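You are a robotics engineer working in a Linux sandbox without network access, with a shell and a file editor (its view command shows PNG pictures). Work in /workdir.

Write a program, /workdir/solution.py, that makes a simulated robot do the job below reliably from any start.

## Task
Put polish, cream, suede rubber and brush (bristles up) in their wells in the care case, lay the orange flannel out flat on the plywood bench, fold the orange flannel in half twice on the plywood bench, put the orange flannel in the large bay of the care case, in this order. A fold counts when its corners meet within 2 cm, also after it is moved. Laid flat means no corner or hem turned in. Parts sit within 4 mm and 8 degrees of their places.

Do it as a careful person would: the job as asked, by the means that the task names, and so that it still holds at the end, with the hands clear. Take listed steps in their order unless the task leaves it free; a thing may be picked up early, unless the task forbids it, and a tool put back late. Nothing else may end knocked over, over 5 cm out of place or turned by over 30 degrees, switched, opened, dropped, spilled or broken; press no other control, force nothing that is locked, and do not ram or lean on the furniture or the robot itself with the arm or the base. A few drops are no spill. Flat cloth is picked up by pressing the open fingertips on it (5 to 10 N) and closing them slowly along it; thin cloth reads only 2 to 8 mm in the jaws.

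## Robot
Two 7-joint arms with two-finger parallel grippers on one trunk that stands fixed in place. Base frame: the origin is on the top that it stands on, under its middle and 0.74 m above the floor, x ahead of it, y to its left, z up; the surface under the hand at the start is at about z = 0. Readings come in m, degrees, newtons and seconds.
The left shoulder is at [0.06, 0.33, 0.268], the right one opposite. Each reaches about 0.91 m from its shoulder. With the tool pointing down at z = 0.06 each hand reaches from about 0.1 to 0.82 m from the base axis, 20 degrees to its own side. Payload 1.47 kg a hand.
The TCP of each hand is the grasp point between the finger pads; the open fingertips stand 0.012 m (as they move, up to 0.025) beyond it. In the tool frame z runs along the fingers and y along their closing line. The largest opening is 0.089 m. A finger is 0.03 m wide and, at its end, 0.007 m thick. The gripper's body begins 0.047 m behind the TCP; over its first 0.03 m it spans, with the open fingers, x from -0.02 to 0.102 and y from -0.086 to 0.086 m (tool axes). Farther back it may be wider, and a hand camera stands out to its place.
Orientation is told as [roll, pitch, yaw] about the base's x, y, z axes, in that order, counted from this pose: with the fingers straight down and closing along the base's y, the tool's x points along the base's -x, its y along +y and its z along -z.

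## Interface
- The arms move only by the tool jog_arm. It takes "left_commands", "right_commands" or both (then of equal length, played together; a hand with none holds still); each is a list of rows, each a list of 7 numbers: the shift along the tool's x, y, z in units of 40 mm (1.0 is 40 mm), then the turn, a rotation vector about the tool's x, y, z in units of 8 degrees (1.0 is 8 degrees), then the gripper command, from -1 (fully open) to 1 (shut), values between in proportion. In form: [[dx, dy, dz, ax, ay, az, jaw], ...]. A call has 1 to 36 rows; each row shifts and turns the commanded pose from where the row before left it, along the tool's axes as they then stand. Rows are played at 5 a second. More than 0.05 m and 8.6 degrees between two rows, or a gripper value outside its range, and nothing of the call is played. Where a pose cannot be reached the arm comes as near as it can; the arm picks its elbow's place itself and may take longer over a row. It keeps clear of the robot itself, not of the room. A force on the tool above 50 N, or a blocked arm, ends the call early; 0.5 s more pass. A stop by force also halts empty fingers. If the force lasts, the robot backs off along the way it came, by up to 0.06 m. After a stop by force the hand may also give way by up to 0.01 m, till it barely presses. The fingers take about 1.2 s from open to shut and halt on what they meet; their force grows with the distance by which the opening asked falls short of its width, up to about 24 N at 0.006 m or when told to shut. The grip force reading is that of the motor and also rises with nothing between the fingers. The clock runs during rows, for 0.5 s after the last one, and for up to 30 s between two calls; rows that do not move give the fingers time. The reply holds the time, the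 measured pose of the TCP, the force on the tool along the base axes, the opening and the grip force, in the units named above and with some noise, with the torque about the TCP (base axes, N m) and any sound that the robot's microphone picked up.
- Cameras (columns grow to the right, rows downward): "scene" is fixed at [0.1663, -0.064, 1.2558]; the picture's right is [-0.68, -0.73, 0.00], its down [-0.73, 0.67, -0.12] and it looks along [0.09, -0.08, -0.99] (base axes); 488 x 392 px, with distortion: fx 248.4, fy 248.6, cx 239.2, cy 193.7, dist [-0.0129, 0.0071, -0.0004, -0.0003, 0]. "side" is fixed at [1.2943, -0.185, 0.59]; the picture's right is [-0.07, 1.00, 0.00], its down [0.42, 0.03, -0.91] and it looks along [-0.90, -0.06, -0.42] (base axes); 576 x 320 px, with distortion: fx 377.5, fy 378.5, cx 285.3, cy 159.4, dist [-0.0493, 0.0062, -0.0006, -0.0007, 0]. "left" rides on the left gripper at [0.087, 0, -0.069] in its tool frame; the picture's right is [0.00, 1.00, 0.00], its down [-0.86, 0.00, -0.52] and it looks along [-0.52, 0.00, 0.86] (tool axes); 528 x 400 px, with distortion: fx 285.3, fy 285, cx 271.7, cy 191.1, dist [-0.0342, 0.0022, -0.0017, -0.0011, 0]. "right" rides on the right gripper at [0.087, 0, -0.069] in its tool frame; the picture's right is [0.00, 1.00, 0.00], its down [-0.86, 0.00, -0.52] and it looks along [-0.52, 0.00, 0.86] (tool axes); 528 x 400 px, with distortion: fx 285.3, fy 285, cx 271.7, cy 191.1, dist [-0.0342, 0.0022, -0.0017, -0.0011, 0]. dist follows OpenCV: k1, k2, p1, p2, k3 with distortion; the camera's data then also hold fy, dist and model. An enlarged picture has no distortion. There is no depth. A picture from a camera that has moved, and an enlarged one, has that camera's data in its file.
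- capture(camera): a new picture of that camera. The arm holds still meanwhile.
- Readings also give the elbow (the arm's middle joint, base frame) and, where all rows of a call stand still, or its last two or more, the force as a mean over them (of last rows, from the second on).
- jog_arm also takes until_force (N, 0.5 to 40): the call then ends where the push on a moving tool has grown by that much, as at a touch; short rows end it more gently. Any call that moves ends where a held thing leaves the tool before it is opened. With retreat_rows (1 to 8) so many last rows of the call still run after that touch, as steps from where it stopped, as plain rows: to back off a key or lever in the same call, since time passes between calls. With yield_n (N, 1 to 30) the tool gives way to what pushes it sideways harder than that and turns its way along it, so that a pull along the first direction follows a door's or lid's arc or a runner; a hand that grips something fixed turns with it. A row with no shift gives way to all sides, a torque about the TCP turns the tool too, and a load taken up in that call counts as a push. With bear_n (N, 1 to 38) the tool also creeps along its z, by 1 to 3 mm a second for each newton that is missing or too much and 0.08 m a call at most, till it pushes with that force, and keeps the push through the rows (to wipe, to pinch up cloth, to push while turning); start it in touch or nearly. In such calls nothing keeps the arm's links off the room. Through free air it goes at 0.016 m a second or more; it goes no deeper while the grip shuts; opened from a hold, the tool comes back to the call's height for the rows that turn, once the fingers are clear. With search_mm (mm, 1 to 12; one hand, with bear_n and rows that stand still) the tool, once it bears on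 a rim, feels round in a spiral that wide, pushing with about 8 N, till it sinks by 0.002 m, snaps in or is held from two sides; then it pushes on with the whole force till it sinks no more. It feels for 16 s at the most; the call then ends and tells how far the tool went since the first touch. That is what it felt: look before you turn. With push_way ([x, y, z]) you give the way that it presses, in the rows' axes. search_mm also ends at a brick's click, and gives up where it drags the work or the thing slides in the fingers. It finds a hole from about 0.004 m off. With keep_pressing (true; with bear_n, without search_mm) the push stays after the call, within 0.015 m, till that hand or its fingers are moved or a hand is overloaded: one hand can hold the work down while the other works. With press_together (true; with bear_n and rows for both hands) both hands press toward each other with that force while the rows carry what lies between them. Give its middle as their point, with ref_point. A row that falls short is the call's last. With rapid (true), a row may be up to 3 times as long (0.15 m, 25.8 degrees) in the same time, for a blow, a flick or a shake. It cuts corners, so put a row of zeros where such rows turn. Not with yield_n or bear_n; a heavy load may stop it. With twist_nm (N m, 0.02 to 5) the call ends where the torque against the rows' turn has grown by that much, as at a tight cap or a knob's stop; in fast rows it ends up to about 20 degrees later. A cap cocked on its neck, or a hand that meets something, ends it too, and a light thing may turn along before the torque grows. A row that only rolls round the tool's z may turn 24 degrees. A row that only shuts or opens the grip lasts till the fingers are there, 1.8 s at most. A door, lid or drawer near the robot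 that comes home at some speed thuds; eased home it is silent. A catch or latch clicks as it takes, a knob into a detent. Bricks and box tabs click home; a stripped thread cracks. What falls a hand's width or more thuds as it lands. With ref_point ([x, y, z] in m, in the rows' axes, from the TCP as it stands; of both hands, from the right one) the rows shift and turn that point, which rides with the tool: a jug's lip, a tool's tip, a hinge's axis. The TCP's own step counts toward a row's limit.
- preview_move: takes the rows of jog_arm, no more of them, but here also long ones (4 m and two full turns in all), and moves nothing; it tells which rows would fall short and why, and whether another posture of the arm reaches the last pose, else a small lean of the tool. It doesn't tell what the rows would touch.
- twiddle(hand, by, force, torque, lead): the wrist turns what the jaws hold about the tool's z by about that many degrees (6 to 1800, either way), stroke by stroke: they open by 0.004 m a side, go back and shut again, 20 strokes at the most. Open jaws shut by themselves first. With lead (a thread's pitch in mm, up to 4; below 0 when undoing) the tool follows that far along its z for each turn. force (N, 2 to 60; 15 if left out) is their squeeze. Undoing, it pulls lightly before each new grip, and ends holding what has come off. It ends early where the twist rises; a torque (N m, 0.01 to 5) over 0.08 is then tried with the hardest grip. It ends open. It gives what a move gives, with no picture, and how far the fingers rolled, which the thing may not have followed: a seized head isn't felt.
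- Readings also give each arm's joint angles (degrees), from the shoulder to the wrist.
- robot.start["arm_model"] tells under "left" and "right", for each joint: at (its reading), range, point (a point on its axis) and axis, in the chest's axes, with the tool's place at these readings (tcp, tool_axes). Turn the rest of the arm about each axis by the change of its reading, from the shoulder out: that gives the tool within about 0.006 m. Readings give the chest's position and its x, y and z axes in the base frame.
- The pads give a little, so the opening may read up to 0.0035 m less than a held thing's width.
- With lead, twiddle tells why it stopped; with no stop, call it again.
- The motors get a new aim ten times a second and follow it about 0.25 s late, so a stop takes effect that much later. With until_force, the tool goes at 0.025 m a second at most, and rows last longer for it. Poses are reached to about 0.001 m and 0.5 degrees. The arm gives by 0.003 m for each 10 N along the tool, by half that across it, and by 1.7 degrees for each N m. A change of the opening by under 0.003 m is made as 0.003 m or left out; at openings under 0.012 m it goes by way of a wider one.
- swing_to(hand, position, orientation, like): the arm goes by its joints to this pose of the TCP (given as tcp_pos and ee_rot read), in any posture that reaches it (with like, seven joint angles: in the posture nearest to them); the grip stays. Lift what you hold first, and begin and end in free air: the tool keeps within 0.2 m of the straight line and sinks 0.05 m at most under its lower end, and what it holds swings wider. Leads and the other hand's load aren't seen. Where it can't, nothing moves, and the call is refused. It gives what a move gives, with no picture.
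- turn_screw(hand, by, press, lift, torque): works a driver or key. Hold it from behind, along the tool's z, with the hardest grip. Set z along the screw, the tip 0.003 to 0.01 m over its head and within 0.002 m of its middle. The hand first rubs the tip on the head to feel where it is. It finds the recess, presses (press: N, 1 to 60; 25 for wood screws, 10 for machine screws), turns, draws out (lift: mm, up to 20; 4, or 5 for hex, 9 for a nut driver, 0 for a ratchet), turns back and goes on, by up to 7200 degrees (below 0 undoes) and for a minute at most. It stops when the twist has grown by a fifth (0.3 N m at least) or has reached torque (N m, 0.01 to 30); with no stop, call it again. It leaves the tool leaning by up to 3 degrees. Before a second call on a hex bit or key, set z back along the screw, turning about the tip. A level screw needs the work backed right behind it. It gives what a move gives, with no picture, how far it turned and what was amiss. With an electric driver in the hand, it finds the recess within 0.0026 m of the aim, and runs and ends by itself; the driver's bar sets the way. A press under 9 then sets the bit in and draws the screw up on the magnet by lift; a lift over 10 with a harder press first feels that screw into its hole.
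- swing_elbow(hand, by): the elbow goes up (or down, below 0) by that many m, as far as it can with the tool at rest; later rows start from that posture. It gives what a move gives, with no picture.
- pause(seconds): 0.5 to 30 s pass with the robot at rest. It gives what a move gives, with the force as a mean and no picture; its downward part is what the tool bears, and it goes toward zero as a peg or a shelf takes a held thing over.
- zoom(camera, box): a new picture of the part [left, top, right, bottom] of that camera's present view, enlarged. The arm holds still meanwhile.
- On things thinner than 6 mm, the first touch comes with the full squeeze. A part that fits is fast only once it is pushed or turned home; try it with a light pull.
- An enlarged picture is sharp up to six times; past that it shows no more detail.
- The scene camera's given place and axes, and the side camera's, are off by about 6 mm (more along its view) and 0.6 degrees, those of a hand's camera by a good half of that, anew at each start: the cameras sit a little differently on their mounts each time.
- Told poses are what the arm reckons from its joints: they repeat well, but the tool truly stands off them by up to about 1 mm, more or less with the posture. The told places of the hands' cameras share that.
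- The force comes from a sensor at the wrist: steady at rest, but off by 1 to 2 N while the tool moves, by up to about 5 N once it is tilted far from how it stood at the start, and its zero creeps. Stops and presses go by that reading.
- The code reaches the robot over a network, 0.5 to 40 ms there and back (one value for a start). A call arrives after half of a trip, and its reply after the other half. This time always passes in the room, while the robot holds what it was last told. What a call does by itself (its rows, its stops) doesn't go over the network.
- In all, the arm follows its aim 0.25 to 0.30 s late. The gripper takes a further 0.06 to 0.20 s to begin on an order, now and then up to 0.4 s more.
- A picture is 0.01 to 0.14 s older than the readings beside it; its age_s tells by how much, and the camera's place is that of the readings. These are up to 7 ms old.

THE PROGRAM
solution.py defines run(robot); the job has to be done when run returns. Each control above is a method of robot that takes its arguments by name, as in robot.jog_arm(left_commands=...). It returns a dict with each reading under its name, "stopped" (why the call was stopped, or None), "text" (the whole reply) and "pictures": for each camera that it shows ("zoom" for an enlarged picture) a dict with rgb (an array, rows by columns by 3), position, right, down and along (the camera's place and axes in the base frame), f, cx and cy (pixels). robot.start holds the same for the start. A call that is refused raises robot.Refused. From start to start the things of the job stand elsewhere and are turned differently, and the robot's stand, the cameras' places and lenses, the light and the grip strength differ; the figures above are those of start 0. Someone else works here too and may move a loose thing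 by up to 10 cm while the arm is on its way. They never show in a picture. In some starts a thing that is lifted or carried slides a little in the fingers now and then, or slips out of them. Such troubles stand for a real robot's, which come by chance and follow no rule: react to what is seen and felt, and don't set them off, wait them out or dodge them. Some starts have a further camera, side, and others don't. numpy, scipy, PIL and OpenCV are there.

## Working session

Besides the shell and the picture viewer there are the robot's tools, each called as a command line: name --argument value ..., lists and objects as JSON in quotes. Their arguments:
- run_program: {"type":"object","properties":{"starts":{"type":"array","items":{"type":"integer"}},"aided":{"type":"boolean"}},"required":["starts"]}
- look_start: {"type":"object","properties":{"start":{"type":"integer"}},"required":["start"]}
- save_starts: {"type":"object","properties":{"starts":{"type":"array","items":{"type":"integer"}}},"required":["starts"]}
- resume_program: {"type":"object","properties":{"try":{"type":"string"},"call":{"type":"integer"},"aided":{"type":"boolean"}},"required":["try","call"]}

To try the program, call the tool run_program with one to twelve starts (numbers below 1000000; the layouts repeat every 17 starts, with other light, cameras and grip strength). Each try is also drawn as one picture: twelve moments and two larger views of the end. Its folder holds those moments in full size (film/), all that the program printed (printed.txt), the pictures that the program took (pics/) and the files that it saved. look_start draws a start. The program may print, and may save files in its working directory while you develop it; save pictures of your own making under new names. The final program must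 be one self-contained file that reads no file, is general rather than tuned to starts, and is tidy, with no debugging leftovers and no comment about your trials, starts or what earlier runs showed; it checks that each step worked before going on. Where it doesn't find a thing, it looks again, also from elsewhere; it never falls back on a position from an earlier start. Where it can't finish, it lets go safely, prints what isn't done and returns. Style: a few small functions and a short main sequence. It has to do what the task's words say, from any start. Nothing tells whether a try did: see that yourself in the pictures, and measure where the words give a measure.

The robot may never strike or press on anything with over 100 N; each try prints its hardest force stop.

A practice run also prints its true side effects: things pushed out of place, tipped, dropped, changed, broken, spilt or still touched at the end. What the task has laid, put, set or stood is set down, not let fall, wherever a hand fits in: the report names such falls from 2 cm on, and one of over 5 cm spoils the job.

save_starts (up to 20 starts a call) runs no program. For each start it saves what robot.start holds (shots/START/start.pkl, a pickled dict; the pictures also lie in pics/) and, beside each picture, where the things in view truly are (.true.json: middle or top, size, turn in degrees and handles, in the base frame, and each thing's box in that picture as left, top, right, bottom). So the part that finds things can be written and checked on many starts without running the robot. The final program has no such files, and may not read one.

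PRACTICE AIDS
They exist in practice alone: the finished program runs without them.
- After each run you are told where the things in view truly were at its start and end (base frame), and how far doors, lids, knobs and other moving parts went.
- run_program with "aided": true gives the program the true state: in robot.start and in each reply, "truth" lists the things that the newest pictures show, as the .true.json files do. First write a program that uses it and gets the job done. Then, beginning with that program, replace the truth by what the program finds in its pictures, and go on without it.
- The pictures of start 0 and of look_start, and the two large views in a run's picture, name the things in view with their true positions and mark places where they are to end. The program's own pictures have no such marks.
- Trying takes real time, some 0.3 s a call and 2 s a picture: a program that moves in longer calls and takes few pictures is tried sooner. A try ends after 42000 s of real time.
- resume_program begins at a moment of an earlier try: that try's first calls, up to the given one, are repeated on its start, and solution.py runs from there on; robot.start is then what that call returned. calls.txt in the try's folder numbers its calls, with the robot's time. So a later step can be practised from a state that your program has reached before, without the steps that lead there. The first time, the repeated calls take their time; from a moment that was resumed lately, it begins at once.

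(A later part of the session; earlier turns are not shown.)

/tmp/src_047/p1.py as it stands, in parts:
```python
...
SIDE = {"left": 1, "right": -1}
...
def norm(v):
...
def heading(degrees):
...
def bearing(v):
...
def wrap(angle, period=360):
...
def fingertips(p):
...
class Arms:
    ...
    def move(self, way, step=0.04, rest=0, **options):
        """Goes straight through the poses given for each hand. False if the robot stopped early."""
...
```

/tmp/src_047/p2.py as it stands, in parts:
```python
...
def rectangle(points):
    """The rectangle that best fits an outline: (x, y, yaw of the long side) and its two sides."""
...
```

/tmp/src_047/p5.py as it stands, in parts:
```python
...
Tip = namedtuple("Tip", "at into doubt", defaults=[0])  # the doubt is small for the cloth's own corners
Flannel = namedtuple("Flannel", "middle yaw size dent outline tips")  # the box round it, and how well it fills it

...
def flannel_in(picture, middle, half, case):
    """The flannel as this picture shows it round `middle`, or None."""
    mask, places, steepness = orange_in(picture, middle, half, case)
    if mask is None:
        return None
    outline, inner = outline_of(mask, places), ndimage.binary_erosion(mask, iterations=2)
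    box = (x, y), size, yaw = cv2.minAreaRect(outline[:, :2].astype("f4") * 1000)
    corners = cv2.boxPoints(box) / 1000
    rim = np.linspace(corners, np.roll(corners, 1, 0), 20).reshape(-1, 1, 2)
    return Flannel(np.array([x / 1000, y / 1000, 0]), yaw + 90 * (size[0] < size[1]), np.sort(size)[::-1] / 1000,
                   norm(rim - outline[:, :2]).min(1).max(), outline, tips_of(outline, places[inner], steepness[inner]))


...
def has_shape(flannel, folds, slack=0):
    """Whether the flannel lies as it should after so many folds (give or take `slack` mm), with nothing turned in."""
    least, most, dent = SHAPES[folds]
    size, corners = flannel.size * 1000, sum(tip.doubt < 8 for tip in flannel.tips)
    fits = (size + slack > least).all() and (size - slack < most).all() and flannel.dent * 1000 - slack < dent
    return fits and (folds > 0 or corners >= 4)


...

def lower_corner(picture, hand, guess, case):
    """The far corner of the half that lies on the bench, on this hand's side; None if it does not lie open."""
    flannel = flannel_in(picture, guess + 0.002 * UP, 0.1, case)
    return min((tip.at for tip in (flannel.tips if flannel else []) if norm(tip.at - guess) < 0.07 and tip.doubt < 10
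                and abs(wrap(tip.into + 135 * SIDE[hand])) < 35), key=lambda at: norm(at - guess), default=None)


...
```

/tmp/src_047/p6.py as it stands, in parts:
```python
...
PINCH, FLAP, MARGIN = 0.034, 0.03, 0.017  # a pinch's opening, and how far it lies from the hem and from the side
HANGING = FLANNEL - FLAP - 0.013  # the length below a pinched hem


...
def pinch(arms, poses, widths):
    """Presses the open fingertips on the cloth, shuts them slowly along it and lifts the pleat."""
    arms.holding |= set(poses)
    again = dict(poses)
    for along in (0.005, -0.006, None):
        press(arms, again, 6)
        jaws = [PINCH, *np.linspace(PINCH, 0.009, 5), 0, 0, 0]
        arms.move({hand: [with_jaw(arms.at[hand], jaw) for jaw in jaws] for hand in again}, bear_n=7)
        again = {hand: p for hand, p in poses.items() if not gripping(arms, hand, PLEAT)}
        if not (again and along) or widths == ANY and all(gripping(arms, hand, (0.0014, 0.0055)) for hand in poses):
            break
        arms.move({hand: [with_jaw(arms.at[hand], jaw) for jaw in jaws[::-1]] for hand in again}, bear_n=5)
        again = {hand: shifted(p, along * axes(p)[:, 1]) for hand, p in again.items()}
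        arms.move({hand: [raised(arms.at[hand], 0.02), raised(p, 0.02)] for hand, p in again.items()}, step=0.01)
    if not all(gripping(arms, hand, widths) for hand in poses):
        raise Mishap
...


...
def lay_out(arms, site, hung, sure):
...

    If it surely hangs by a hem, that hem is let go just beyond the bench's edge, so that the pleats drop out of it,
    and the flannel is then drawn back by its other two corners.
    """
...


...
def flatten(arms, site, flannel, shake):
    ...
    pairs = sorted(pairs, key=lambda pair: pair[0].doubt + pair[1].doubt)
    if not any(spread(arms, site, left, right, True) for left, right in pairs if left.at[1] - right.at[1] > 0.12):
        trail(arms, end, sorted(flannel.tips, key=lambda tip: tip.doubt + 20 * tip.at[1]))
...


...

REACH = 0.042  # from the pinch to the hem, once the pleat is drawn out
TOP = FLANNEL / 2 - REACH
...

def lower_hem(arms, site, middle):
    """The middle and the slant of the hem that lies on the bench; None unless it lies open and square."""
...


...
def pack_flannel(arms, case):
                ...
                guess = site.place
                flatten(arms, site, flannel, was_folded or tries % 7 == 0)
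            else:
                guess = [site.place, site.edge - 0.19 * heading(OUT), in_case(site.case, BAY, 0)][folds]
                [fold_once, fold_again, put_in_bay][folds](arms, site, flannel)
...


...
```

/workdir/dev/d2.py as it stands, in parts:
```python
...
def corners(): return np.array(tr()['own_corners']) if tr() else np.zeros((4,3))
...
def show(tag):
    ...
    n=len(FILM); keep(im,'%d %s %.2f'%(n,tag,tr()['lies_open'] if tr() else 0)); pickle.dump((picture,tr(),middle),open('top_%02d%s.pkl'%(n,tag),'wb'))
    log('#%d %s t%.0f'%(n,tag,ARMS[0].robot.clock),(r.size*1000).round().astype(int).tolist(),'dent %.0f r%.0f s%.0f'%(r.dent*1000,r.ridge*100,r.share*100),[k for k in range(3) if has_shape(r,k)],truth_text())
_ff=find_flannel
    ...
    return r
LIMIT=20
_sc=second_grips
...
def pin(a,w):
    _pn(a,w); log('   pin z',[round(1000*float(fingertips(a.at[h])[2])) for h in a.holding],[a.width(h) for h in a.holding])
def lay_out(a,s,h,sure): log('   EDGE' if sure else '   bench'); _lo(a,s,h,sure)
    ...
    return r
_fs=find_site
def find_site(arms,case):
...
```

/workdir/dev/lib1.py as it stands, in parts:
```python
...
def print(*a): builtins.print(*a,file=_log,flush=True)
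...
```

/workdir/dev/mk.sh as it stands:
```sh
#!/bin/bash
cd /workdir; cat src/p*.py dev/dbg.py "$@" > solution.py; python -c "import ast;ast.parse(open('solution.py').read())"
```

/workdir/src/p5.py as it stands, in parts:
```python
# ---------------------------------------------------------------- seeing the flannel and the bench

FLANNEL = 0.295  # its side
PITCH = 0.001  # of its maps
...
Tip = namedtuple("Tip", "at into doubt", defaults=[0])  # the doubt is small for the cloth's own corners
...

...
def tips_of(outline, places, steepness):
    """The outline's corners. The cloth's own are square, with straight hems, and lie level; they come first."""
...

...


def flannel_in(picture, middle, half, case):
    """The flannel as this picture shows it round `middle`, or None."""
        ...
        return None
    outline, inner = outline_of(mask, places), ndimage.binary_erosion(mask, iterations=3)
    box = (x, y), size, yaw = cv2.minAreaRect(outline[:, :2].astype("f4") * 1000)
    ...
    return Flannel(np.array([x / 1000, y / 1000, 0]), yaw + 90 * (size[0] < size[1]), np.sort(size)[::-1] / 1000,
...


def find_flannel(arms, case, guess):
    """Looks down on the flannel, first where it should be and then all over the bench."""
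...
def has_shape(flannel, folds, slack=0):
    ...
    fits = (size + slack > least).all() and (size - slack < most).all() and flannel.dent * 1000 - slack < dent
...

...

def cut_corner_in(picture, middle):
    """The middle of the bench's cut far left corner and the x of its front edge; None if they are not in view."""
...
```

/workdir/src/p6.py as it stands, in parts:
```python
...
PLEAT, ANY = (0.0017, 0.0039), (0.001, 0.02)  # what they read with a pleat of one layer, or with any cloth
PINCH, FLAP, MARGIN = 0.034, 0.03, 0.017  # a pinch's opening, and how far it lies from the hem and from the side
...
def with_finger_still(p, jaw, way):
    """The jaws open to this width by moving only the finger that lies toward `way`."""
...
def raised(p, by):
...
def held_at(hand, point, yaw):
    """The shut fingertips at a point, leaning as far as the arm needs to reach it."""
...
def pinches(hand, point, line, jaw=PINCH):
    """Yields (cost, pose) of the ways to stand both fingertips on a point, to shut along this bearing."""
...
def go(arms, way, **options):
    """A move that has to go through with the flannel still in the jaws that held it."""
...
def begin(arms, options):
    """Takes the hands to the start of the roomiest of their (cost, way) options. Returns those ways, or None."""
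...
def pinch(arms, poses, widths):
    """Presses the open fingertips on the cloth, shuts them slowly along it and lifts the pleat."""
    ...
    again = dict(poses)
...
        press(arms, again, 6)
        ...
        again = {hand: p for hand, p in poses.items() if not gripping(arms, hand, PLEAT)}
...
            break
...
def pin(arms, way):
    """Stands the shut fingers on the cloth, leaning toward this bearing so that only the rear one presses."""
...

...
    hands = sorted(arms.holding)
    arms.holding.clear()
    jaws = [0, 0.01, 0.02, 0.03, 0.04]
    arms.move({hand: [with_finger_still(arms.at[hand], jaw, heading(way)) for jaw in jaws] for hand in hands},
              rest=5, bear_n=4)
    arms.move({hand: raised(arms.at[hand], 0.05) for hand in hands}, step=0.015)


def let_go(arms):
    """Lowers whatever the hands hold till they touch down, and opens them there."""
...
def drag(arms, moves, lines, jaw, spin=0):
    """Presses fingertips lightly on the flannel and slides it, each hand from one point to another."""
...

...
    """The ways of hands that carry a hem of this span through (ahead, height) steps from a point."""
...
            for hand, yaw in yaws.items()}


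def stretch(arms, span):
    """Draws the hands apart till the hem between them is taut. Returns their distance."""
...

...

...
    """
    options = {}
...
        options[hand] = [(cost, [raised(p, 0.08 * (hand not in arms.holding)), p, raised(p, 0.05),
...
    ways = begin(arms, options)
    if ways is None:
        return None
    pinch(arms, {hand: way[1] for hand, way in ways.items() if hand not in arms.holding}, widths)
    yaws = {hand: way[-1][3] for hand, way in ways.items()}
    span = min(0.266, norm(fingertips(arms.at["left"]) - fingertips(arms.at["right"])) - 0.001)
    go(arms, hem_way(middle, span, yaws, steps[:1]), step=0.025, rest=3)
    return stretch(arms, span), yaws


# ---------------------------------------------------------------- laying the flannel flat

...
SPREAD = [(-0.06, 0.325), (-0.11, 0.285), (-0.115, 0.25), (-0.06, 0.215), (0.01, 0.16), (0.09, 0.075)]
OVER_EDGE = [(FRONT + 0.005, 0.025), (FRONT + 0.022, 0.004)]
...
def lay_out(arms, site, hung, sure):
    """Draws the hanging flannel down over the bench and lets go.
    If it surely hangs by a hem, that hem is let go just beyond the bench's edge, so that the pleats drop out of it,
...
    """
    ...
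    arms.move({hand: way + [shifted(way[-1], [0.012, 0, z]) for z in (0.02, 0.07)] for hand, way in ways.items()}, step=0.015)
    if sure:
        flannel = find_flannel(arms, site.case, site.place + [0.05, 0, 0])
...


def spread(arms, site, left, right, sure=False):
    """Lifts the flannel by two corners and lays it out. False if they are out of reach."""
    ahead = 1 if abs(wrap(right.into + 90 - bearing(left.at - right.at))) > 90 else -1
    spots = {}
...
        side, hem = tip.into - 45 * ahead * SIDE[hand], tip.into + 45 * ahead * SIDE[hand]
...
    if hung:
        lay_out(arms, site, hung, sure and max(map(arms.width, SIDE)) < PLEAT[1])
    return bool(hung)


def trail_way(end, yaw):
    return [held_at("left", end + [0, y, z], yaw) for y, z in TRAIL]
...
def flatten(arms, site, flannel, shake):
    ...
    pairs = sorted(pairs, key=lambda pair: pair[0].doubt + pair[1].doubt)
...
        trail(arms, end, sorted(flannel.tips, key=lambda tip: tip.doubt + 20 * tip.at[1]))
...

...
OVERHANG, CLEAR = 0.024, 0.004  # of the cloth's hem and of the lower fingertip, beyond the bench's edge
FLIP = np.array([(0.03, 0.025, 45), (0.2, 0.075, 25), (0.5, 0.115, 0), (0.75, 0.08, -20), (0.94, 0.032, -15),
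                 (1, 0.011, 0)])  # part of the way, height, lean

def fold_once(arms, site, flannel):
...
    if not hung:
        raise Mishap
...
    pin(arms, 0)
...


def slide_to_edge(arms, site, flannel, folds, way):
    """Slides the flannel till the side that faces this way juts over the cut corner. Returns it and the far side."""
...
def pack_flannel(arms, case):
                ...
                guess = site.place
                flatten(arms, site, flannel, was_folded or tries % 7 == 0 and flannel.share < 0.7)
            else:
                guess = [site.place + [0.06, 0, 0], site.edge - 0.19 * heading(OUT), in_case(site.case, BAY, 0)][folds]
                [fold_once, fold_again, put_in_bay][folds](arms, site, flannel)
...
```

```bash
cd /workdir; cat dev/ed.py; cp -r src /tmp/src_047; python - <<'EOF'
import re
def edit(f,pairs):
    s=open(f).read()
    for a,b in pairs:
        if isinstance(a,tuple):
            i=s.index(a[0]); j=s.index(a[1],i); s=s[:i]+b+s[j:]
        else:
            assert s.count(a)==1,(a,s.count(a)); s=s.replace(a,b)
    open(f,'w').write(s)
edit('src/p5.py',[
('''Flannel = namedtuple("Flannel", "middle yaw size dent outline tips")  # the box round it, and how well it fills it''',
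 '''Flannel = namedtuple("Flannel", "middle yaw size dent share ridge outline tips")  # dent: from its box to its outline'''),
('''def flannel_in(picture''','''def ridge_of(steepness, inner):
    """How far the steepest square centimetre or two stand out from the cloth round them."""
    near, wide = (ndimage.gaussian_filter(steepness * inner, reach)[inner]
                  / ndimage.gaussian_filter(inner * 1.0, reach)[inner] for reach in (2.5, 16))
    return np.sort(near - wide)[-150:][0]


def flannel_in(picture'''),
('''                   norm(rim - outline[:, :2]).min(1).max(), outline, tips_of(outline, places[inner], steepness[inner]))''',
 '''                   norm(rim - outline[:, :2]).min(1).max(), mask.sum() * (PITCH / FLANNEL) ** 2,
                   ridge_of(steepness, inner), outline, tips_of(outline, places[inner], steepness[inner]))'''),
('iterations=2)','iterations=3)'),
('''    return fits and (folds > 0 or corners >= 4)''','''    return fits and flannel.ridge < 0.16 + 0.005 * slack and (folds > 0 or corners >= 4)'''),
(('def lower_corner','def cut_corner_in'),''),
])
edit('src/p6.py',[
('''HANGING = FLANNEL - FLAP - 0.013  # the length below a pinched hem\n''',''),
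('''    for along in (0.005, -0.006, None):''','''    for along in (0.005, -0.006, None) if widths == ANY else [None]:'''),
('''        if not (again and along) or widths == ANY and all(''','''        if not along or all('''),
(('def unpin','def let_go'),'''def unpin(arms, way):
    """Opens the front fingers, which lets the cloth spring out, and lifts off."""
    hands = sorted(arms.holding)
    arms.holding.clear()
    jaws = [0, 0.01, 0.02, 0.03, 0.04]
    arms.move({hand: [with_finger_still(arms.at[hand], jaw, heading(way)) for jaw in jaws] for hand in hands},
              rest=5, bear_n=4)
    arms.move({hand: raised(arms.at[hand], 0.05) for hand in hands}, step=0.015)


'''),
(('def hang_up','# ------'),'''def hang_up(arms, spots, middle, steps, widths):
    """Pinches two spots, turns them to face ahead and holds the flannel taut between them at the first step.

    Returns the span and the hands' yaws, or None if some step is out of reach.
    """
    options = {}
    for hand, spot in spots.items():
        grips = [(0, arms.at[hand])] if hand in arms.holding else pinches(hand, spot.at, spot.into)
        options[hand] = [(cost, [raised(p, 0.08 * (hand not in arms.holding)), p, raised(p, 0.05),
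                                 *hem_way(middle, 0.24, {hand: p[3] - wrap(spot.into)}, steps)[hand]])
                         for cost, p in grips]
    ways = begin(arms, options)
    if ways is None:
        return None
    pinch(arms, {hand: way[1] for hand, way in ways.items() if hand not in arms.holding}, widths)
    yaws = {hand: way[-1][3] for hand, way in ways.items()}
    span = min(0.266, norm(fingertips(arms.at["left"]) - fingertips(arms.at["right"])) - 0.001)
    go(arms, hem_way(middle, span, yaws, steps[:1]), step=0.025, rest=3)
    return stretch(arms, span), yaws


'''),
(('def hem_way','def stretch'),'''def hem_way(middle, span, yaws, steps):
    """The ways of hands that carry a hem of this span through (ahead, height) steps from a point."""
    return {hand: [held_at(hand, middle + [x, SIDE[hand] * span / 2, z], yaw) for x, z in steps]
            for hand, yaw in yaws.items()}


'''),
(('    if sure:\n        flannel = find','def trail_way'),'''    if sure:
        flannel = find_flannel(arms, site.case, site.place + [0.05, 0, 0])
        hem = np.array([np.percentile(flannel.outline[:, 0], 8), flannel.middle[1], 0])
        ends = np.array([hem, site.place - [FLANNEL / 2, 0, 0]])
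        drag(arms, {hand: ends + [0.085, 0.095 * side, 0] for hand, side in SIDE.items()}, [0, 90], 0.01)


def spread(arms, site, left, right, sure=False):
    """Lifts the flannel by two corners and lays it out. False if they are out of reach."""
    ahead = 1 if abs(wrap(right.into + 90 - bearing(left.at - right.at))) > 90 else -1
    spots = {}
    for hand, tip in zip(SIDE, (left, right)):
        side, hem = tip.into - 45 * ahead * SIDE[hand], tip.into + 45 * ahead * SIDE[hand]
        spots[hand] = Tip(tip.at + MARGIN * heading(hem) + FLAP * heading(side), side + 90 + 90 * ahead)
    hung = hang_up(arms, spots, site.place, SPREAD + OVER_EDGE, ANY)
    if hung:
        lay_out(arms, site, hung, sure and max(map(arms.width, SIDE)) < PLEAT[1])
    return bool(hung)


'''),
('and the flannel is then drawn back by its other two corners.','and the flannel is then slid back on to the bench.'),
('''    if not any(spread(arms, site, left, right, True) for left, right in pairs if left.at[1] - right.at[1] > 0.12):''',
 '''    if not any(spread(arms, site, a, b, flannel.share > 0.62) for a, b in pairs if a.at[1] - b.at[1] > 0.12):'''),
(('REACH = 0.042','FLIP = '),'''HALF = (FLANNEL - PINCH) / 2  # what hangs below a pinch on the middle line
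LAY = [(-0.08, HALF + 0.03), (-0.08, HALF + 0.008), (-0.01, HALF - 0.025), (0.045, HALF - 0.07), (0.09, 0.025),
       (0.12, 0.008)]
OVERHANG, CLEAR = 0.024, 0.004  # of the cloth's hem and of the lower fingertip, beyond the bench's edge
'''),
(('def lower_hem','def slide_to_edge'),'''def fold_once(arms, site, flannel):
    """Lifts the flannel by its middle line, so that its halves hang together, and draws them down on to the bench."""
    (x, y, yaw), _ = rectangle(flannel.outline)
    yaw = wrap(yaw, 90)
    spots = {hand: Tip([x, y, 0] + (FLANNEL / 2 - MARGIN) * heading(yaw + 90 * side), yaw) for hand, side in SIDE.items()}
    hung = hang_up(arms, spots, site.place, LAY, PLEAT)
    if not hung:
        raise Mishap
    go(arms, hem_way(site.place, *hung, LAY[1:]), step=0.01, rest=2)
    pin(arms, 0)
    unpin(arms, 0)


'''),
('was_folded or tries % 7 == 0)','was_folded or tries % 7 == 0 and flannel.share < 0.7)'),
('guess = [site.place, site.edge','guess = [site.place + [0.06, 0, 0], site.edge'),
])
edit('dev/d2.py',[
(('_up=unpin','_pn=pin'),''),
(('_lc=lower_corner','_fs=find_site'),''),
("'dent %.0f'%(r.dent*1000),","'dent %.0f r%.0f s%.0f'%(r.dent*1000,r.ridge*100,r.share*100),"),
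("[round(1000*fingertips(a.at[h])[2],1) for h in a.holding]","[round(1000*float(fingertips(a.at[h])[2])) for h in a.holding]"),
])
EOF
sed -n '/^def pinch(/,/^def pin(/p' src/p6.py; dev/mk.sh dev/d2.py; python - <<'EOF'
exec(open('/workdir/dev/off.py').read())
for f in ['047_start0/top_04f','047_start0/top_05f','047_start0/top_07f','047_start0/top_09f','045_start4/top_10f','045_start4/top_11f','045_start4/top_12f','045_start0/top_14f','047_start1/top_16f','047_start1/top_19f','048_start0/top_04f','047_start8/top_04f','047_start8/top_18f','047_start4/top_10f']:
    p,t,m=pickle.load(open('/workdir/runs/%s.pkl'%f,'rb')); t0=time.time(); fl=flannel_in(p,m,0.3,np.array([9,9,0.])); print(f,round(fl.ridge,2),round(fl.share,2),t['lies_open'],round(time.time()-t0,2))
EOF
```

```text
def sub(f,a,b):
    f='/workdir/'+f; s=open(f).read(); assert s.count(a)==1,(f,a,s.count(a)); open(f,'w').write(s.replace(a,b))
def between(f,a,b,new):
    f='/workdir/'+f; s=open(f).read(); i=s.index(a); j=s.index(b,i+1) if b else len(s); open(f,'w').write(s[:i]+new+s[j:])
def pinch(arms, poses, widths):
    """Presses the open fingertips on the cloth, shuts them slowly along it and lifts the pleat."""
    arms.holding |= set(poses)
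    again = dict(poses)
    for along in (0.005, -0.006, None) if widths == ANY else [None]:
        press(arms, again, 6)
        jaws = [PINCH, *np.linspace(PINCH, 0.009, 5), 0, 0, 0]
        arms.move({hand: [with_jaw(arms.at[hand], jaw) for jaw in jaws] for hand in again}, bear_n=7)
        again = {hand: p for hand, p in poses.items() if not gripping(arms, hand, PLEAT)}
        if not along or all(gripping(arms, hand, (0.0014, 0.0055)) for hand in poses):
            break
        arms.move({hand: [with_jaw(arms.at[hand], jaw) for jaw in jaws[::-1]] for hand in again}, bear_n=5)
        again = {hand: shifted(p, along * axes(p)[:, 1]) for hand, p in again.items()}
        arms.move({hand: [raised(arms.at[hand], 0.02), raised(p, 0.02)] for hand, p in again.items()}, step=0.01)
    if not all(gripping(arms, hand, widths) for hand in poses):
        raise Mishap
    go(arms, {hand: raised(arms.at[hand], 0.035) for hand in poses}, step=0.01, rest=2)


def pin(arms, way):
047_start0/top_04f 0.05 1.02 1.0 0.16
047_start0/top_05f 0.2 0.5 0.51 0.12
047_start0/top_07f 0.22 0.26 0.27 0.12
047_start0/top_09f 0.21 0.27 0.25 0.12
045_start4/top_10f 0.14 0.26 0.27 0.12
045_start4/top_11f 0.15 0.26 0.27 0.12
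045_start4/top_12f 0.15 0.27 0.27 0.12
045_start0/top_14f 0.11 0.26 0.26 0.13
047_start1/top_16f 0.14 0.26 0.26 0.14
047_start1/top_19f 0.19 0.27 0.25 0.13
048_start0/top_04f 0.05 0.51 0.5 0.13
047_start8/top_04f 0.27 0.64 0.65 0.13
047_start8/top_18f 0.26 0.32 0.33 0.13
047_start4/top_10f 0.25 0.34 0.35 0.13
```

```bash
cd /workdir; sed -i 's/flannel.ridge < 0.16 + 0.005 \* slack/flannel.ridge < 0.18 + 0.003 * slack/' src/p5.py; sed -i 's/^LIMIT=20/LIMIT=22/' dev/d2.py; dev/mk.sh dev/d2.py
```

```text
(no output)
```

run_program --starts '[0,1,2,3,4,5,6,7,8,9]' --aided true

```text
start 0: the program ran to its end; ended at 1293 s after 745 calls; force stops 0; side effects: none; picture: runs/050_start0/film.png
truly, at the start (base frame, m): red polish tin middle [0.272, -0.315, 0.025], turned 90.0 degrees; blue cream jar middle [0.285, 0.074, 0.02], turned -176.0 degrees; shoe brush middle [0.247, -0.17, 0.028], turned 169.0 degrees; grey suede rubber middle [0.292, -0.058, 0.024], turned -130.0 degrees; orange flannel middle [0.347, 0.228, 0.019], its own corners [[0.432, 0.246, 0.001], [0.34, 0.307, 0.001], [0.243, 0.209, 0.011], [0.421, 0.149, 0.005]], 28% lying open; plywood bench top [0.202, -0.21, 0.0], turned 90.0 degrees; large bay of the care case top [0.442, -0.233, 0.017], turned 90.0 degrees; wooden care case middle [0.442, -0.16, 0.027], turned 90.0 degrees; care kit board middle [0.387, -0.16, 0.006], turned 90.0 degrees
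truly, at the end (base frame, m): red polish tin middle [0.502, -0.092, 0.03], turned 88.0 degrees; blue cream jar middle [0.502, -0.027, 0.038], turned 139.0 degrees; shoe brush middle [0.434, -0.06, 0.033], turned 90.0 degrees; grey suede rubber middle [0.371, -0.061, 0.029], turned -89.0 degrees; orange flannel middle [0.515, 0.219, 0.007], its own corners [[0.549, 0.348, 0.003], [0.564, 0.345, 0.015], [0.523, 0.064, 0.009], [0.368, 0.148, 0.001]], 52% lying open; plywood bench top [0.202, -0.21, 0.0], turned 90.0 degrees; large bay of the care case top [0.442, -0.233, 0.017], turned 90.0 degrees; near waist margin middle [0.22, 0.726, 0.186], turned to 75.9 degrees (shut 0.0, open 80.0); far heel margin middle [0.158, 0.673, 0.186], turned to 74.5 degrees (shut 0.0, open 80.0); near ball margin middle [0.226, 0.779, 0.187], turned to 77.9 degrees (shut 0.0, open 80.0)
truly, parts that move: near waist margin turns from 0 (shut) to 80 (open) degrees: 75.9 at the start, 75.9 to 75.9 on the way, 75.9 at the end; far heel margin turns from 0 (shut) to 80 (open) degrees: 74.5 at the start, 74.5 to 74.5 on the way, 74.5 at the end; near ball margin turns from 0 (shut) to 80 (open) degrees: 77.9 at the start, 77.9 to 77.9 on the way, 77.9 at the end; far waist margin turns from 0 (shut) to 80 (open) degrees: 74.1 at the start, 74.1 to 74.1 on the way, 74.1 at the end; far ball margin turns from 0 (shut) to 80 (open) degrees: 76.6 at the start, 76.6 to 76.6 on the way, 76.6 at the end
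Not finished: practice limit

start 1: the program ran to its end; ended at 1280 s after 735 calls; force stops 0; side effects: none; picture: runs/050_start1/film.png
truly, at the start (base frame, m): red polish tin middle [0.222, -0.365, 0.025], turned 90.0 degrees; blue cream jar middle [0.134, -0.107, 0.021], turned 119.0 degrees; shoe brush middle [0.153, -0.213, 0.026], turned 161.0 degrees; grey suede rubber middle [0.153, 0.005, 0.012], turned 36.0 degrees; orange flannel middle [0.257, 0.154, 0.018], its own corners [[0.348, 0.184, 0.013], [0.241, 0.222, 0.001], [0.165, 0.089, 0.001], [0.339, 0.09, 0.002]], 26% lying open; plywood bench top [0.152, -0.26, 0.0], turned 90.0 degrees; large bay of the care case top [0.392, -0.282, 0.017], turned 90.0 degrees; wooden care case middle [0.392, -0.21, 0.027], turned 90.0 degrees; care kit board middle [0.337, -0.21, 0.006], turned 90.0 degrees
truly, at the end (base frame, m): red polish tin middle [0.451, -0.15, 0.03], turned 118.0 degrees; blue cream jar middle [0.451, -0.084, 0.038], turned 113.0 degrees; shoe brush middle [0.383, -0.116, 0.033], turned -91.0 degrees; grey suede rubber middle [0.321, -0.117, 0.029], turned 90.0 degrees; orange flannel middle [0.39, 0.15, 0.002], its own corners [[0.244, 0.002, 0.001], [0.256, 0.281, 0.001], [0.535, 0.298, 0.002], [0.539, 0.006, 0.001]], 97% lying open; plywood bench top [0.152, -0.26, 0.0], turned 90.0 degrees; large bay of the care case top [0.39, -0.29, 0.017], turned 89.0 degrees; near heel margin middle [0.166, 0.623, 0.186], turned to 77.1 degrees (shut 0.0, open 80.0); near waist margin middle [0.17, 0.676, 0.186], turned to 75.9 degrees (shut 0.0, open 80.0); far heel margin middle [0.108, 0.623, 0.186], turned to 74.5 degrees (shut 0.0, open 80.0); near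 ball margin middle [0.176, 0.729, 0.187], turned to 77.9 degrees (shut 0.0, open 80.0); far waist margin middle [0.104, 0.676, 0.186], turned to 74.1 degrees (shut 0.0, open 80.0); far ball margin middle [0.1, 0.729, 0.186], turned to 76.6 degrees (shut 0.0, open 80.0)
truly, parts that move: near heel margin turns from 0 (shut) to 80 (open) degrees: 77.1 at the start, 77.1 to 77.1 on the way, 77.1 at the end; near waist margin turns from 0 (shut) to 80 (open) degrees: 75.9 at the start, 75.9 to 75.9 on the way, 75.9 at the end; far heel margin turns from 0 (shut) to 80 (open) degrees: 74.5 at the start, 74.5 to 74.5 on the way, 74.5 at the end; near ball margin turns from 0 (shut) to 80 (open) degrees: 77.9 at the start, 77.9 to 77.9 on the way, 77.9 at the end; far waist margin turns from 0 (shut) to 80 (open) degrees: 74.1 at the start, 74.1 to 74.1 on the way, 74.1 at the end; far ball margin turns from 0 (shut) to 80 (open) degrees: 76.6 at the start, 76.6 to 76.6 on the way, 76.6 at the end
Not finished: practice limit

start 2: the program ran to its end; ended at 1278 s after 711 calls; force stops 0; side effects: none; picture: runs/050_start2/film.png
truly, at the start (base frame, m): red polish tin middle [0.222, -0.315, 0.025], turned 90.0 degrees; blue cream jar middle [0.214, 0.078, 0.021], turned -174.0 degrees; shoe brush middle [0.222, -0.195, 0.028], turned 90.0 degrees; grey suede rubber middle [0.129, -0.071, 0.012], turned 142.0 degrees; orange flannel middle [0.283, 0.155, 0.016], its own corners [[0.351, 0.185, 0.001], [0.253, 0.227, 0.002], [0.185, 0.129, 0.01], [0.363, 0.089, 0.006]], 30% lying open; plywood bench top [0.152, -0.21, 0.0], turned 90.0 degrees; large bay of the care case top [0.392, -0.233, 0.017], turned 90.0 degrees; wooden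 care case middle [0.392, -0.16, 0.027], turned 90.0 degrees; care kit board middle [0.337, -0.16, 0.006], turned 90.0 degrees
truly, at the end (base frame, m): red polish tin middle [0.454, -0.092, 0.03], turned 106.0 degrees; blue cream jar middle [0.453, -0.027, 0.038], turned 176.0 degrees; shoe brush middle [0.384, -0.06, 0.033], turned 90.0 degrees; grey suede rubber middle [0.322, -0.059, 0.029], turned 90.0 degrees; orange flannel middle [0.403, 0.209, 0.002], its own corners [[0.531, 0.373, 0.004], [0.28, 0.304, 0.026], [0.278, 0.046, 0.012], [0.562, 0.083, 0.011]], 97% lying open; plywood bench top [0.152, -0.21, 0.0], turned 90.0 degrees; large bay of the care case top [0.393, -0.232, 0.017], turned 90.0 degrees
Not finished: practice limit

start 3: the program ran to its end; ended at 1123 s after 663 calls; force stops 0; side effects: none; picture: runs/050_start3/film.png
truly, at the start (base frame, m): red polish tin middle [0.222, -0.315, 0.025], turned 90.0 degrees; blue cream jar middle [0.247, 0.051, 0.021], turned 90.0 degrees; shoe brush middle [0.222, -0.195, 0.028], turned 90.0 degrees; grey suede rubber middle [0.209, -0.022, 0.024], turned -93.0 degrees; orange flannel middle [0.318, 0.18, 0.018], its own corners [[0.406, 0.188, 0.001], [0.308, 0.244, 0.002], [0.21, 0.181, 0.002], [0.386, 0.085, 0.002]], 28% lying open; plywood bench top [0.152, -0.21, 0.0], turned 90.0 degrees; large bay of the care case top [0.392, -0.232, 0.017], turned 90.0 degrees; wooden care case middle [0.392, -0.16, 0.027], turned 90.0 degrees; care kit board middle [0.337, -0.16, 0.006], turned 90.0 degrees
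truly, at the end (base frame, m): red polish tin middle [0.454, -0.092, 0.03], turned 103.0 degrees; blue cream jar middle [0.454, -0.025, 0.038], turned 89.0 degrees; shoe brush middle [0.385, -0.058, 0.033], turned 90.0 degrees; grey suede rubber middle [0.323, -0.059, 0.029], turned -90.0 degrees; orange flannel middle [0.396, 0.327, 0.003], its own corners [[0.246, 0.269, 0.002], [0.446, 0.479, 0.0], [0.451, 0.48, -0.004], [0.247, 0.264, 0.001]], 51% lying open; plywood bench top [0.152, -0.21, 0.0], turned 90.0 degrees; large bay of the care case top [0.393, -0.232, 0.017], turned 90.0 degrees; near heel margin middle [0.166, 0.673, 0.186], turned to 77.1 degrees (shut 0.0, open 80.0); near waist margin middle [0.17, 0.726, 0.186], turned to 75.9 degrees (shut 0.0, open 80.0); far heel margin middle [0.108, 0.673, 0.186], turned to 74.5 degrees (shut 0.0, open 80.0); near ball margin middle [0.176, 0.779, 0.187], turned to 77.9 degrees (shut 0.0, open 80.0); far waist margin middle [0.104, 0.726, 0.186], turned to 74.1 degrees (shut 0.0, open 80.0); far ball margin middle [0.1, 0.779, 0.186], turned to 76.6 degrees (shut 0.0, open 80.0)
truly, parts that move: near heel margin turns from 0 (shut) to 80 (open) degrees: 77.1 at the start, 77.1 to 77.1 on the way, 77.1 at the end; near waist margin turns from 0 (shut) to 80 (open) degrees: 75.9 at the start, 75.9 to 75.9 on the way, 75.9 at the end; far heel margin turns from 0 (shut) to 80 (open) degrees: 74.5 at the start, 74.5 to 74.5 on the way, 74.5 at the end; near ball margin turns from 0 (shut) to 80 (open) degrees: 77.9 at the start, 77.9 to 77.9 on the way, 77.9 at the end; far waist margin turns from 0 (shut) to 80 (open) degrees: 74.1 at the start, 74.1 to 74.1 on the way, 74.1 at the end; far ball margin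 turns from 0 (shut) to 80 (open) degrees: 76.6 at the start, 76.6 to 76.6 on the way, 76.6 at the end
Not finished: practice limit

start 4: the program ran to its end; ended at 955 s after 584 calls; force stops 0; side effects: none; picture: runs/050_start4/film.png
truly, at the start (base frame, m): red polish tin middle [0.222, -0.315, 0.025], turned 90.0 degrees; blue cream jar middle [0.148, 0.053, 0.021], turned -117.0 degrees; shoe brush middle [0.222, -0.195, 0.028], turned 90.0 degrees; grey suede rubber middle [0.155, -0.044, 0.021], turned 163.0 degrees; orange flannel middle [0.32, 0.152, 0.016], its own corners [[0.392, 0.196, 0.001], [0.285, 0.228, 0.002], [0.223, 0.127, 0.023], [0.443, 0.113, 0.003]], 33% lying open; plywood bench top [0.152, -0.21, 0.0], turned 90.0 degrees; large bay of the care case top [0.392, -0.232, 0.017], turned 90.0 degrees; wooden care case middle [0.392, -0.16, 0.027], turned 90.0 degrees; care kit board middle [0.337, -0.16, 0.006], turned 90.0 degrees
truly, at the end (base frame, m): red polish tin middle [0.452, -0.094, 0.03], turned 104.0 degrees; blue cream jar middle [0.452, -0.029, 0.038], turned -110.0 degrees; shoe brush middle [0.384, -0.062, 0.033], turned 90.0 degrees; grey suede rubber middle [0.322, -0.062, 0.029], turned -90.0 degrees; orange flannel middle [0.394, -0.232, 0.022], its own corners [[0.465, -0.158, 0.03], [0.463, -0.171, 0.018], [0.464, -0.169, 0.019], [0.462, -0.158, 0.018]], 26% lying open; plywood bench top [0.152, -0.21, 0.0], turned 90.0 degrees; large bay of the care case top [0.391, -0.235, 0.017], turned 90.0 degrees; near heel margin middle [0.166, 0.673, 0.186], turned to 77.1 degrees (shut 0.0, open 80.0); near waist margin middle [0.17, 0.726, 0.186], turned to 75.9 degrees (shut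 0.0, open 80.0); far heel margin middle [0.108, 0.673, 0.186], turned to 74.5 degrees (shut 0.0, open 80.0); near ball margin middle [0.176, 0.779, 0.187], turned to 77.9 degrees (shut 0.0, open 80.0); far waist margin middle [0.104, 0.726, 0.186], turned to 74.1 degrees (shut 0.0, open 80.0); far ball margin middle [0.1, 0.779, 0.186], turned to 76.6 degrees (shut 0.0, open 80.0)
truly, parts that move: near heel margin turns from 0 (shut) to 80 (open) degrees: 77.1 at the start, 77.1 to 77.1 on the way, 77.1 at the end; near waist margin turns from 0 (shut) to 80 (open) degrees: 75.9 at the start, 75.9 to 75.9 on the way, 75.9 at the end; far heel margin turns from 0 (shut) to 80 (open) degrees: 74.5 at the start, 74.5 to 74.5 on the way, 74.5 at the end; near ball margin turns from 0 (shut) to 80 (open) degrees: 77.9 at the start, 77.9 to 77.9 on the way, 77.9 at the end; far waist margin turns from 0 (shut) to 80 (open) degrees: 74.1 at the start, 74.1 to 74.1 on the way, 74.1 at the end; far ball margin turns from 0 (shut) to 80 (open) degrees: 76.6 at the start, 76.6 to 76.6 on the way, 76.6 at the end

start 5: the program ran to its end; ended at 1272 s after 729 calls; force stops 0; side effects: none; picture: runs/050_start5/film.png
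truly, at the start (base frame, m): red polish tin middle [0.222, -0.315, 0.025], turned 90.0 degrees; blue cream jar middle [0.188, -0.003, 0.033], turned -89.0 degrees; shoe brush middle [0.222, -0.195, 0.028], turned 90.0 degrees; grey suede rubber middle [0.152, -0.08, 0.02], turned -146.0 degrees; orange flannel middle [0.249, 0.14, 0.021], its own corners [[0.339, 0.163, 0.001], [0.253, 0.209, 0.002], [0.144, 0.153, 0.001], [0.285, 0.056, 0.004]], 27% lying open; plywood bench top [0.152, -0.21, 0.0], turned 90.0 degrees; large bay of the care case top [0.392, -0.232, 0.017], turned 90.0 degrees; wooden care case middle [0.392, -0.16, 0.027], turned 90.0 degrees; care kit board middle [0.337, -0.16, 0.006], turned 90.0 degrees
truly, at the end (base frame, m): red polish tin middle [0.453, -0.092, 0.03], turned 103.0 degrees; blue cream jar middle [0.452, -0.027, 0.038], turned -83.0 degrees; shoe brush middle [0.385, -0.059, 0.033], turned 90.0 degrees; grey suede rubber middle [0.321, -0.061, 0.029], turned -90.0 degrees; orange flannel middle [0.486, 0.202, 0.013], its own corners [[0.496, 0.054, 0.011], [0.481, 0.156, 0.001], [0.463, 0.337, 0.007], [0.39, 0.226, 0.007]], 28% lying open; plywood bench top [0.152, -0.21, 0.0], turned 90.0 degrees; large bay of the care case top [0.392, -0.233, 0.017], turned 90.0 degrees; near heel margin middle [0.166, 0.673, 0.186], turned to 77.1 degrees (shut 0.0, open 80.0); near waist margin middle [0.17, 0.726, 0.186], turned to 75.9 degrees (shut 0.0, open 80.0); far heel margin middle [0.108, 0.673, 0.186], turned to 74.5 degrees (shut 0.0, open 80.0); near ball margin middle [0.176, 0.779, 0.187], turned to 77.9 degrees (shut 0.0, open 80.0); far waist margin middle [0.104, 0.726, 0.186], turned to 74.1 degrees (shut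 0.0, open 80.0); far ball margin middle [0.1, 0.779, 0.186], turned to 76.6 degrees (shut 0.0, open 80.0)
truly, parts that move: near heel margin turns from 0 (shut) to 80 (open) degrees: 77.1 at the start, 77.1 to 77.1 on the way, 77.1 at the end; near waist margin turns from 0 (shut) to 80 (open) degrees: 75.9 at the start, 75.9 to 75.9 on the way, 75.9 at the end; far heel margin turns from 0 (shut) to 80 (open) degrees: 74.5 at the start, 74.5 to 74.5 on the way, 74.5 at the end; near ball margin turns from 0 (shut) to 80 (open) degrees: 77.9 at the start, 77.9 to 77.9 on the way, 77.9 at the end; far waist margin turns from 0 (shut) to 80 (open) degrees: 74.1 at the start, 74.1 to 74.1 on the way, 74.1 at the end; far ball margin turns from 0 (shut) to 80 (open) degrees: 76.6 at the start, 76.6 to 76.6 on the way, 76.6 at the end
Not finished: practice limit

start 6: the program ran to its end; ended at 1312 s after 720 calls; force stops 0; side effects: none; picture: runs/050_start6/film.png
truly, at the start (base frame, m): red polish tin middle [0.222, -0.315, 0.025], turned 90.0 degrees; blue cream jar middle [0.138, 0.018, 0.021], turned 156.0 degrees; shoe brush middle [0.222, -0.195, 0.028], turned 90.0 degrees; grey suede rubber middle [0.138, -0.055, 0.016], turned -90.0 degrees; orange flannel middle [0.274, 0.186, 0.016], its own corners [[0.365, 0.192, 0.001], [0.273, 0.252, 0.002], [0.18, 0.205, 0.01], [0.352, 0.089, 0.003]], 30% lying open; plywood bench top [0.152, -0.21, 0.0], turned 90.0 degrees; large bay of the care case top [0.392, -0.232, 0.017], turned 90.0 degrees; wooden care case middle [0.392, -0.16, 0.027], turned 90.0 degrees; care kit board middle [0.337, -0.16, 0.006], turned 90.0 degrees
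truly, at the end (base frame, m): red polish tin middle [0.452, -0.093, 0.03], turned 113.0 degrees; blue cream jar middle [0.449, -0.028, 0.041], turned 111.0 degrees; shoe brush middle [0.385, -0.061, 0.033], turned 90.0 degrees; grey suede rubber middle [0.322, -0.06, 0.029], turned -90.0 degrees; orange flannel middle [0.47, 0.216, -0.008], its own corners [[0.564, 0.061, -0.065], [0.347, 0.089, 0.006], [0.342, 0.361, 0.012], [0.566, 0.338, -0.051]], 77% lying open; plywood bench top [0.152, -0.21, 0.0], turned 90.0 degrees; large bay of the care case top [0.392, -0.233, 0.017], turned 90.0 degrees
Not finished: practice limit

start 7: the program ran to its end; ended at 1434 s after 816 calls; force stops 0; side effects: none; picture: runs/050_start7/film.png
truly, at the start (base frame, m): red polish tin middle [0.272, -0.365, 0.025], turned 90.0 degrees; blue cream jar middle [0.171, -0.126, 0.02], turned -86.0 degrees; shoe brush middle [0.272, -0.245, 0.028], turned 90.0 degrees; grey suede rubber middle [0.237, 0.026, 0.012], turned 2.0 degrees; orange flannel middle [0.413, 0.148, 0.016], its own corners [[0.505, 0.155, 0.012], [0.412, 0.21, 0.001], [0.284, 0.132, 0.005], [0.447, 0.062, 0.001]], 31% lying open; plywood bench top [0.202, -0.26, 0.0], turned 90.0 degrees; large bay of the care case top [0.442, -0.282, 0.017], turned 90.0 degrees; wooden care case middle [0.442, -0.21, 0.027], turned 90.0 degrees; care kit board middle [0.387, -0.21, 0.006], turned 90.0 degrees
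truly, at the end (base frame, m): red polish tin middle [0.502, -0.142, 0.03], turned 100.0 degrees; blue cream jar middle [0.502, -0.077, 0.038], turned -161.0 degrees; shoe brush middle [0.434, -0.111, 0.033], turned 90.0 degrees; grey suede rubber middle [0.371, -0.11, 0.029], turned 90.0 degrees; orange flannel middle [0.44, 0.149, 0.002], its own corners [[0.588, 0.296, 0.001], [0.585, 0.003, 0.001], [0.306, -0.001, 0.001], [0.298, 0.293, 0.002]], 99% lying open; plywood bench top [0.202, -0.26, 0.0], turned 90.0 degrees; large bay of the care case top [0.442, -0.283, 0.017], turned 90.0 degrees
Not finished: practice limit

start 8: the program ran to its end; ended at 1316 s after 781 calls; force stops 0; side effects: none; picture: runs/050_start8/film.png
truly, at the start (base frame, m): red polish tin middle [0.222, -0.315, 0.025], turned 90.0 degrees; blue cream jar middle [0.194, -0.041, 0.033], turned 144.0 degrees; shoe brush middle [0.222, -0.195, 0.028], turned 90.0 degrees; grey suede rubber middle [0.158, -0.124, 0.021], turned -170.0 degrees; orange flannel middle [0.305, 0.166, 0.017], its own corners [[0.391, 0.169, 0.007], [0.304, 0.236, 0.002], [0.202, 0.164, 0.006], [0.347, 0.075, 0.005]], 29% lying open; plywood bench top [0.152, -0.21, 0.0], turned 90.0 degrees; large bay of the care case top [0.392, -0.232, 0.017], turned 90.0 degrees; wooden care case middle [0.392, -0.16, 0.027], turned 90.0 degrees; care kit board middle [0.337, -0.16, 0.006], turned 90.0 degrees
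truly, at the end (base frame, m): red polish tin middle [0.451, -0.092, 0.03], turned 88.0 degrees; blue cream jar middle [0.453, -0.026, 0.038], turned 138.0 degrees; shoe brush middle [0.385, -0.061, 0.033], turned 90.0 degrees; grey suede rubber middle [0.323, -0.06, 0.029], turned -90.0 degrees; orange flannel middle [0.389, 0.198, 0.003], its own corners [[0.241, 0.059, 0.003], [0.534, 0.053, 0.001], [0.534, 0.346, 0.001], [0.246, 0.335, 0.009]], 94% lying open; plywood bench top [0.152, -0.21, 0.0], turned 90.0 degrees; large bay of the care case top [0.392, -0.232, 0.017], turned 90.0 degrees; near heel margin middle [0.166, 0.673, 0.186], turned to 77.1 degrees (shut 0.0, open 80.0); near waist margin middle [0.17, 0.726, 0.186], turned to 75.9 degrees (shut 0.0, open 80.0); far heel margin middle [0.108, 0.673, 0.186], turned to 74.5 degrees (shut 0.0, open 80.0)
truly, parts that move: near heel margin turns from 0 (shut) to 80 (open) degrees: 77.1 at the start, 77.1 to 77.1 on the way, 77.1 at the end; near waist margin turns from 0 (shut) to 80 (open) degrees: 75.9 at the start, 75.9 to 75.9 on the way, 75.9 at the end; far heel margin turns from 0 (shut) to 80 (open) degrees: 74.5 at the start, 74.5 to 74.5 on the way, 74.5 at the end
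Not finished: practice limit

start 9: the program ran to its end; ended at 1142 s after 651 calls; force stops 0; side effects: none; picture: runs/050_start9/film.png
truly, at the start (base frame, m): red polish tin middle [0.222, -0.315, 0.025], turned 90.0 degrees; blue cream jar middle [0.204, 0.063, 0.021], turned -48.0 degrees; shoe brush middle [0.222, -0.195, 0.028], turned 90.0 degrees; grey suede rubber middle [0.292, 0.062, 0.012], turned -39.0 degrees; orange flannel middle [0.336, 0.217, 0.018], its own corners [[0.413, 0.255, 0.001], [0.307, 0.289, 0.002], [0.235, 0.183, 0.003], [0.436, 0.149, 0.004]], 30% lying open; plywood bench top [0.152, -0.21, 0.0], turned 90.0 degrees; large bay of the care case top [0.392, -0.232, 0.017], turned 90.0 degrees; wooden care case middle [0.392, -0.16, 0.027], turned 90.0 degrees; care kit board middle [0.337, -0.16, 0.006], turned 90.0 degrees
truly, at the end (base frame, m): red polish tin middle [0.451, -0.092, 0.03], turned 103.0 degrees; blue cream jar middle [0.451, -0.026, 0.038], turned -50.0 degrees; shoe brush middle [0.384, -0.06, 0.033], turned 90.0 degrees; grey suede rubber middle [0.322, -0.061, 0.029], turned -90.0 degrees; orange flannel middle [0.424, 0.18, 0.008], its own corners [[0.52, 0.336, 0.001], [0.307, 0.268, 0.004], [0.323, 0.044, 0.001], [0.513, 0.11, 0.001]], 70% lying open; plywood bench top [0.152, -0.21, 0.0], turned 90.0 degrees; large bay of the care case top [0.392, -0.233, 0.017], turned 90.0 degrees
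Not finished: practice limit
```

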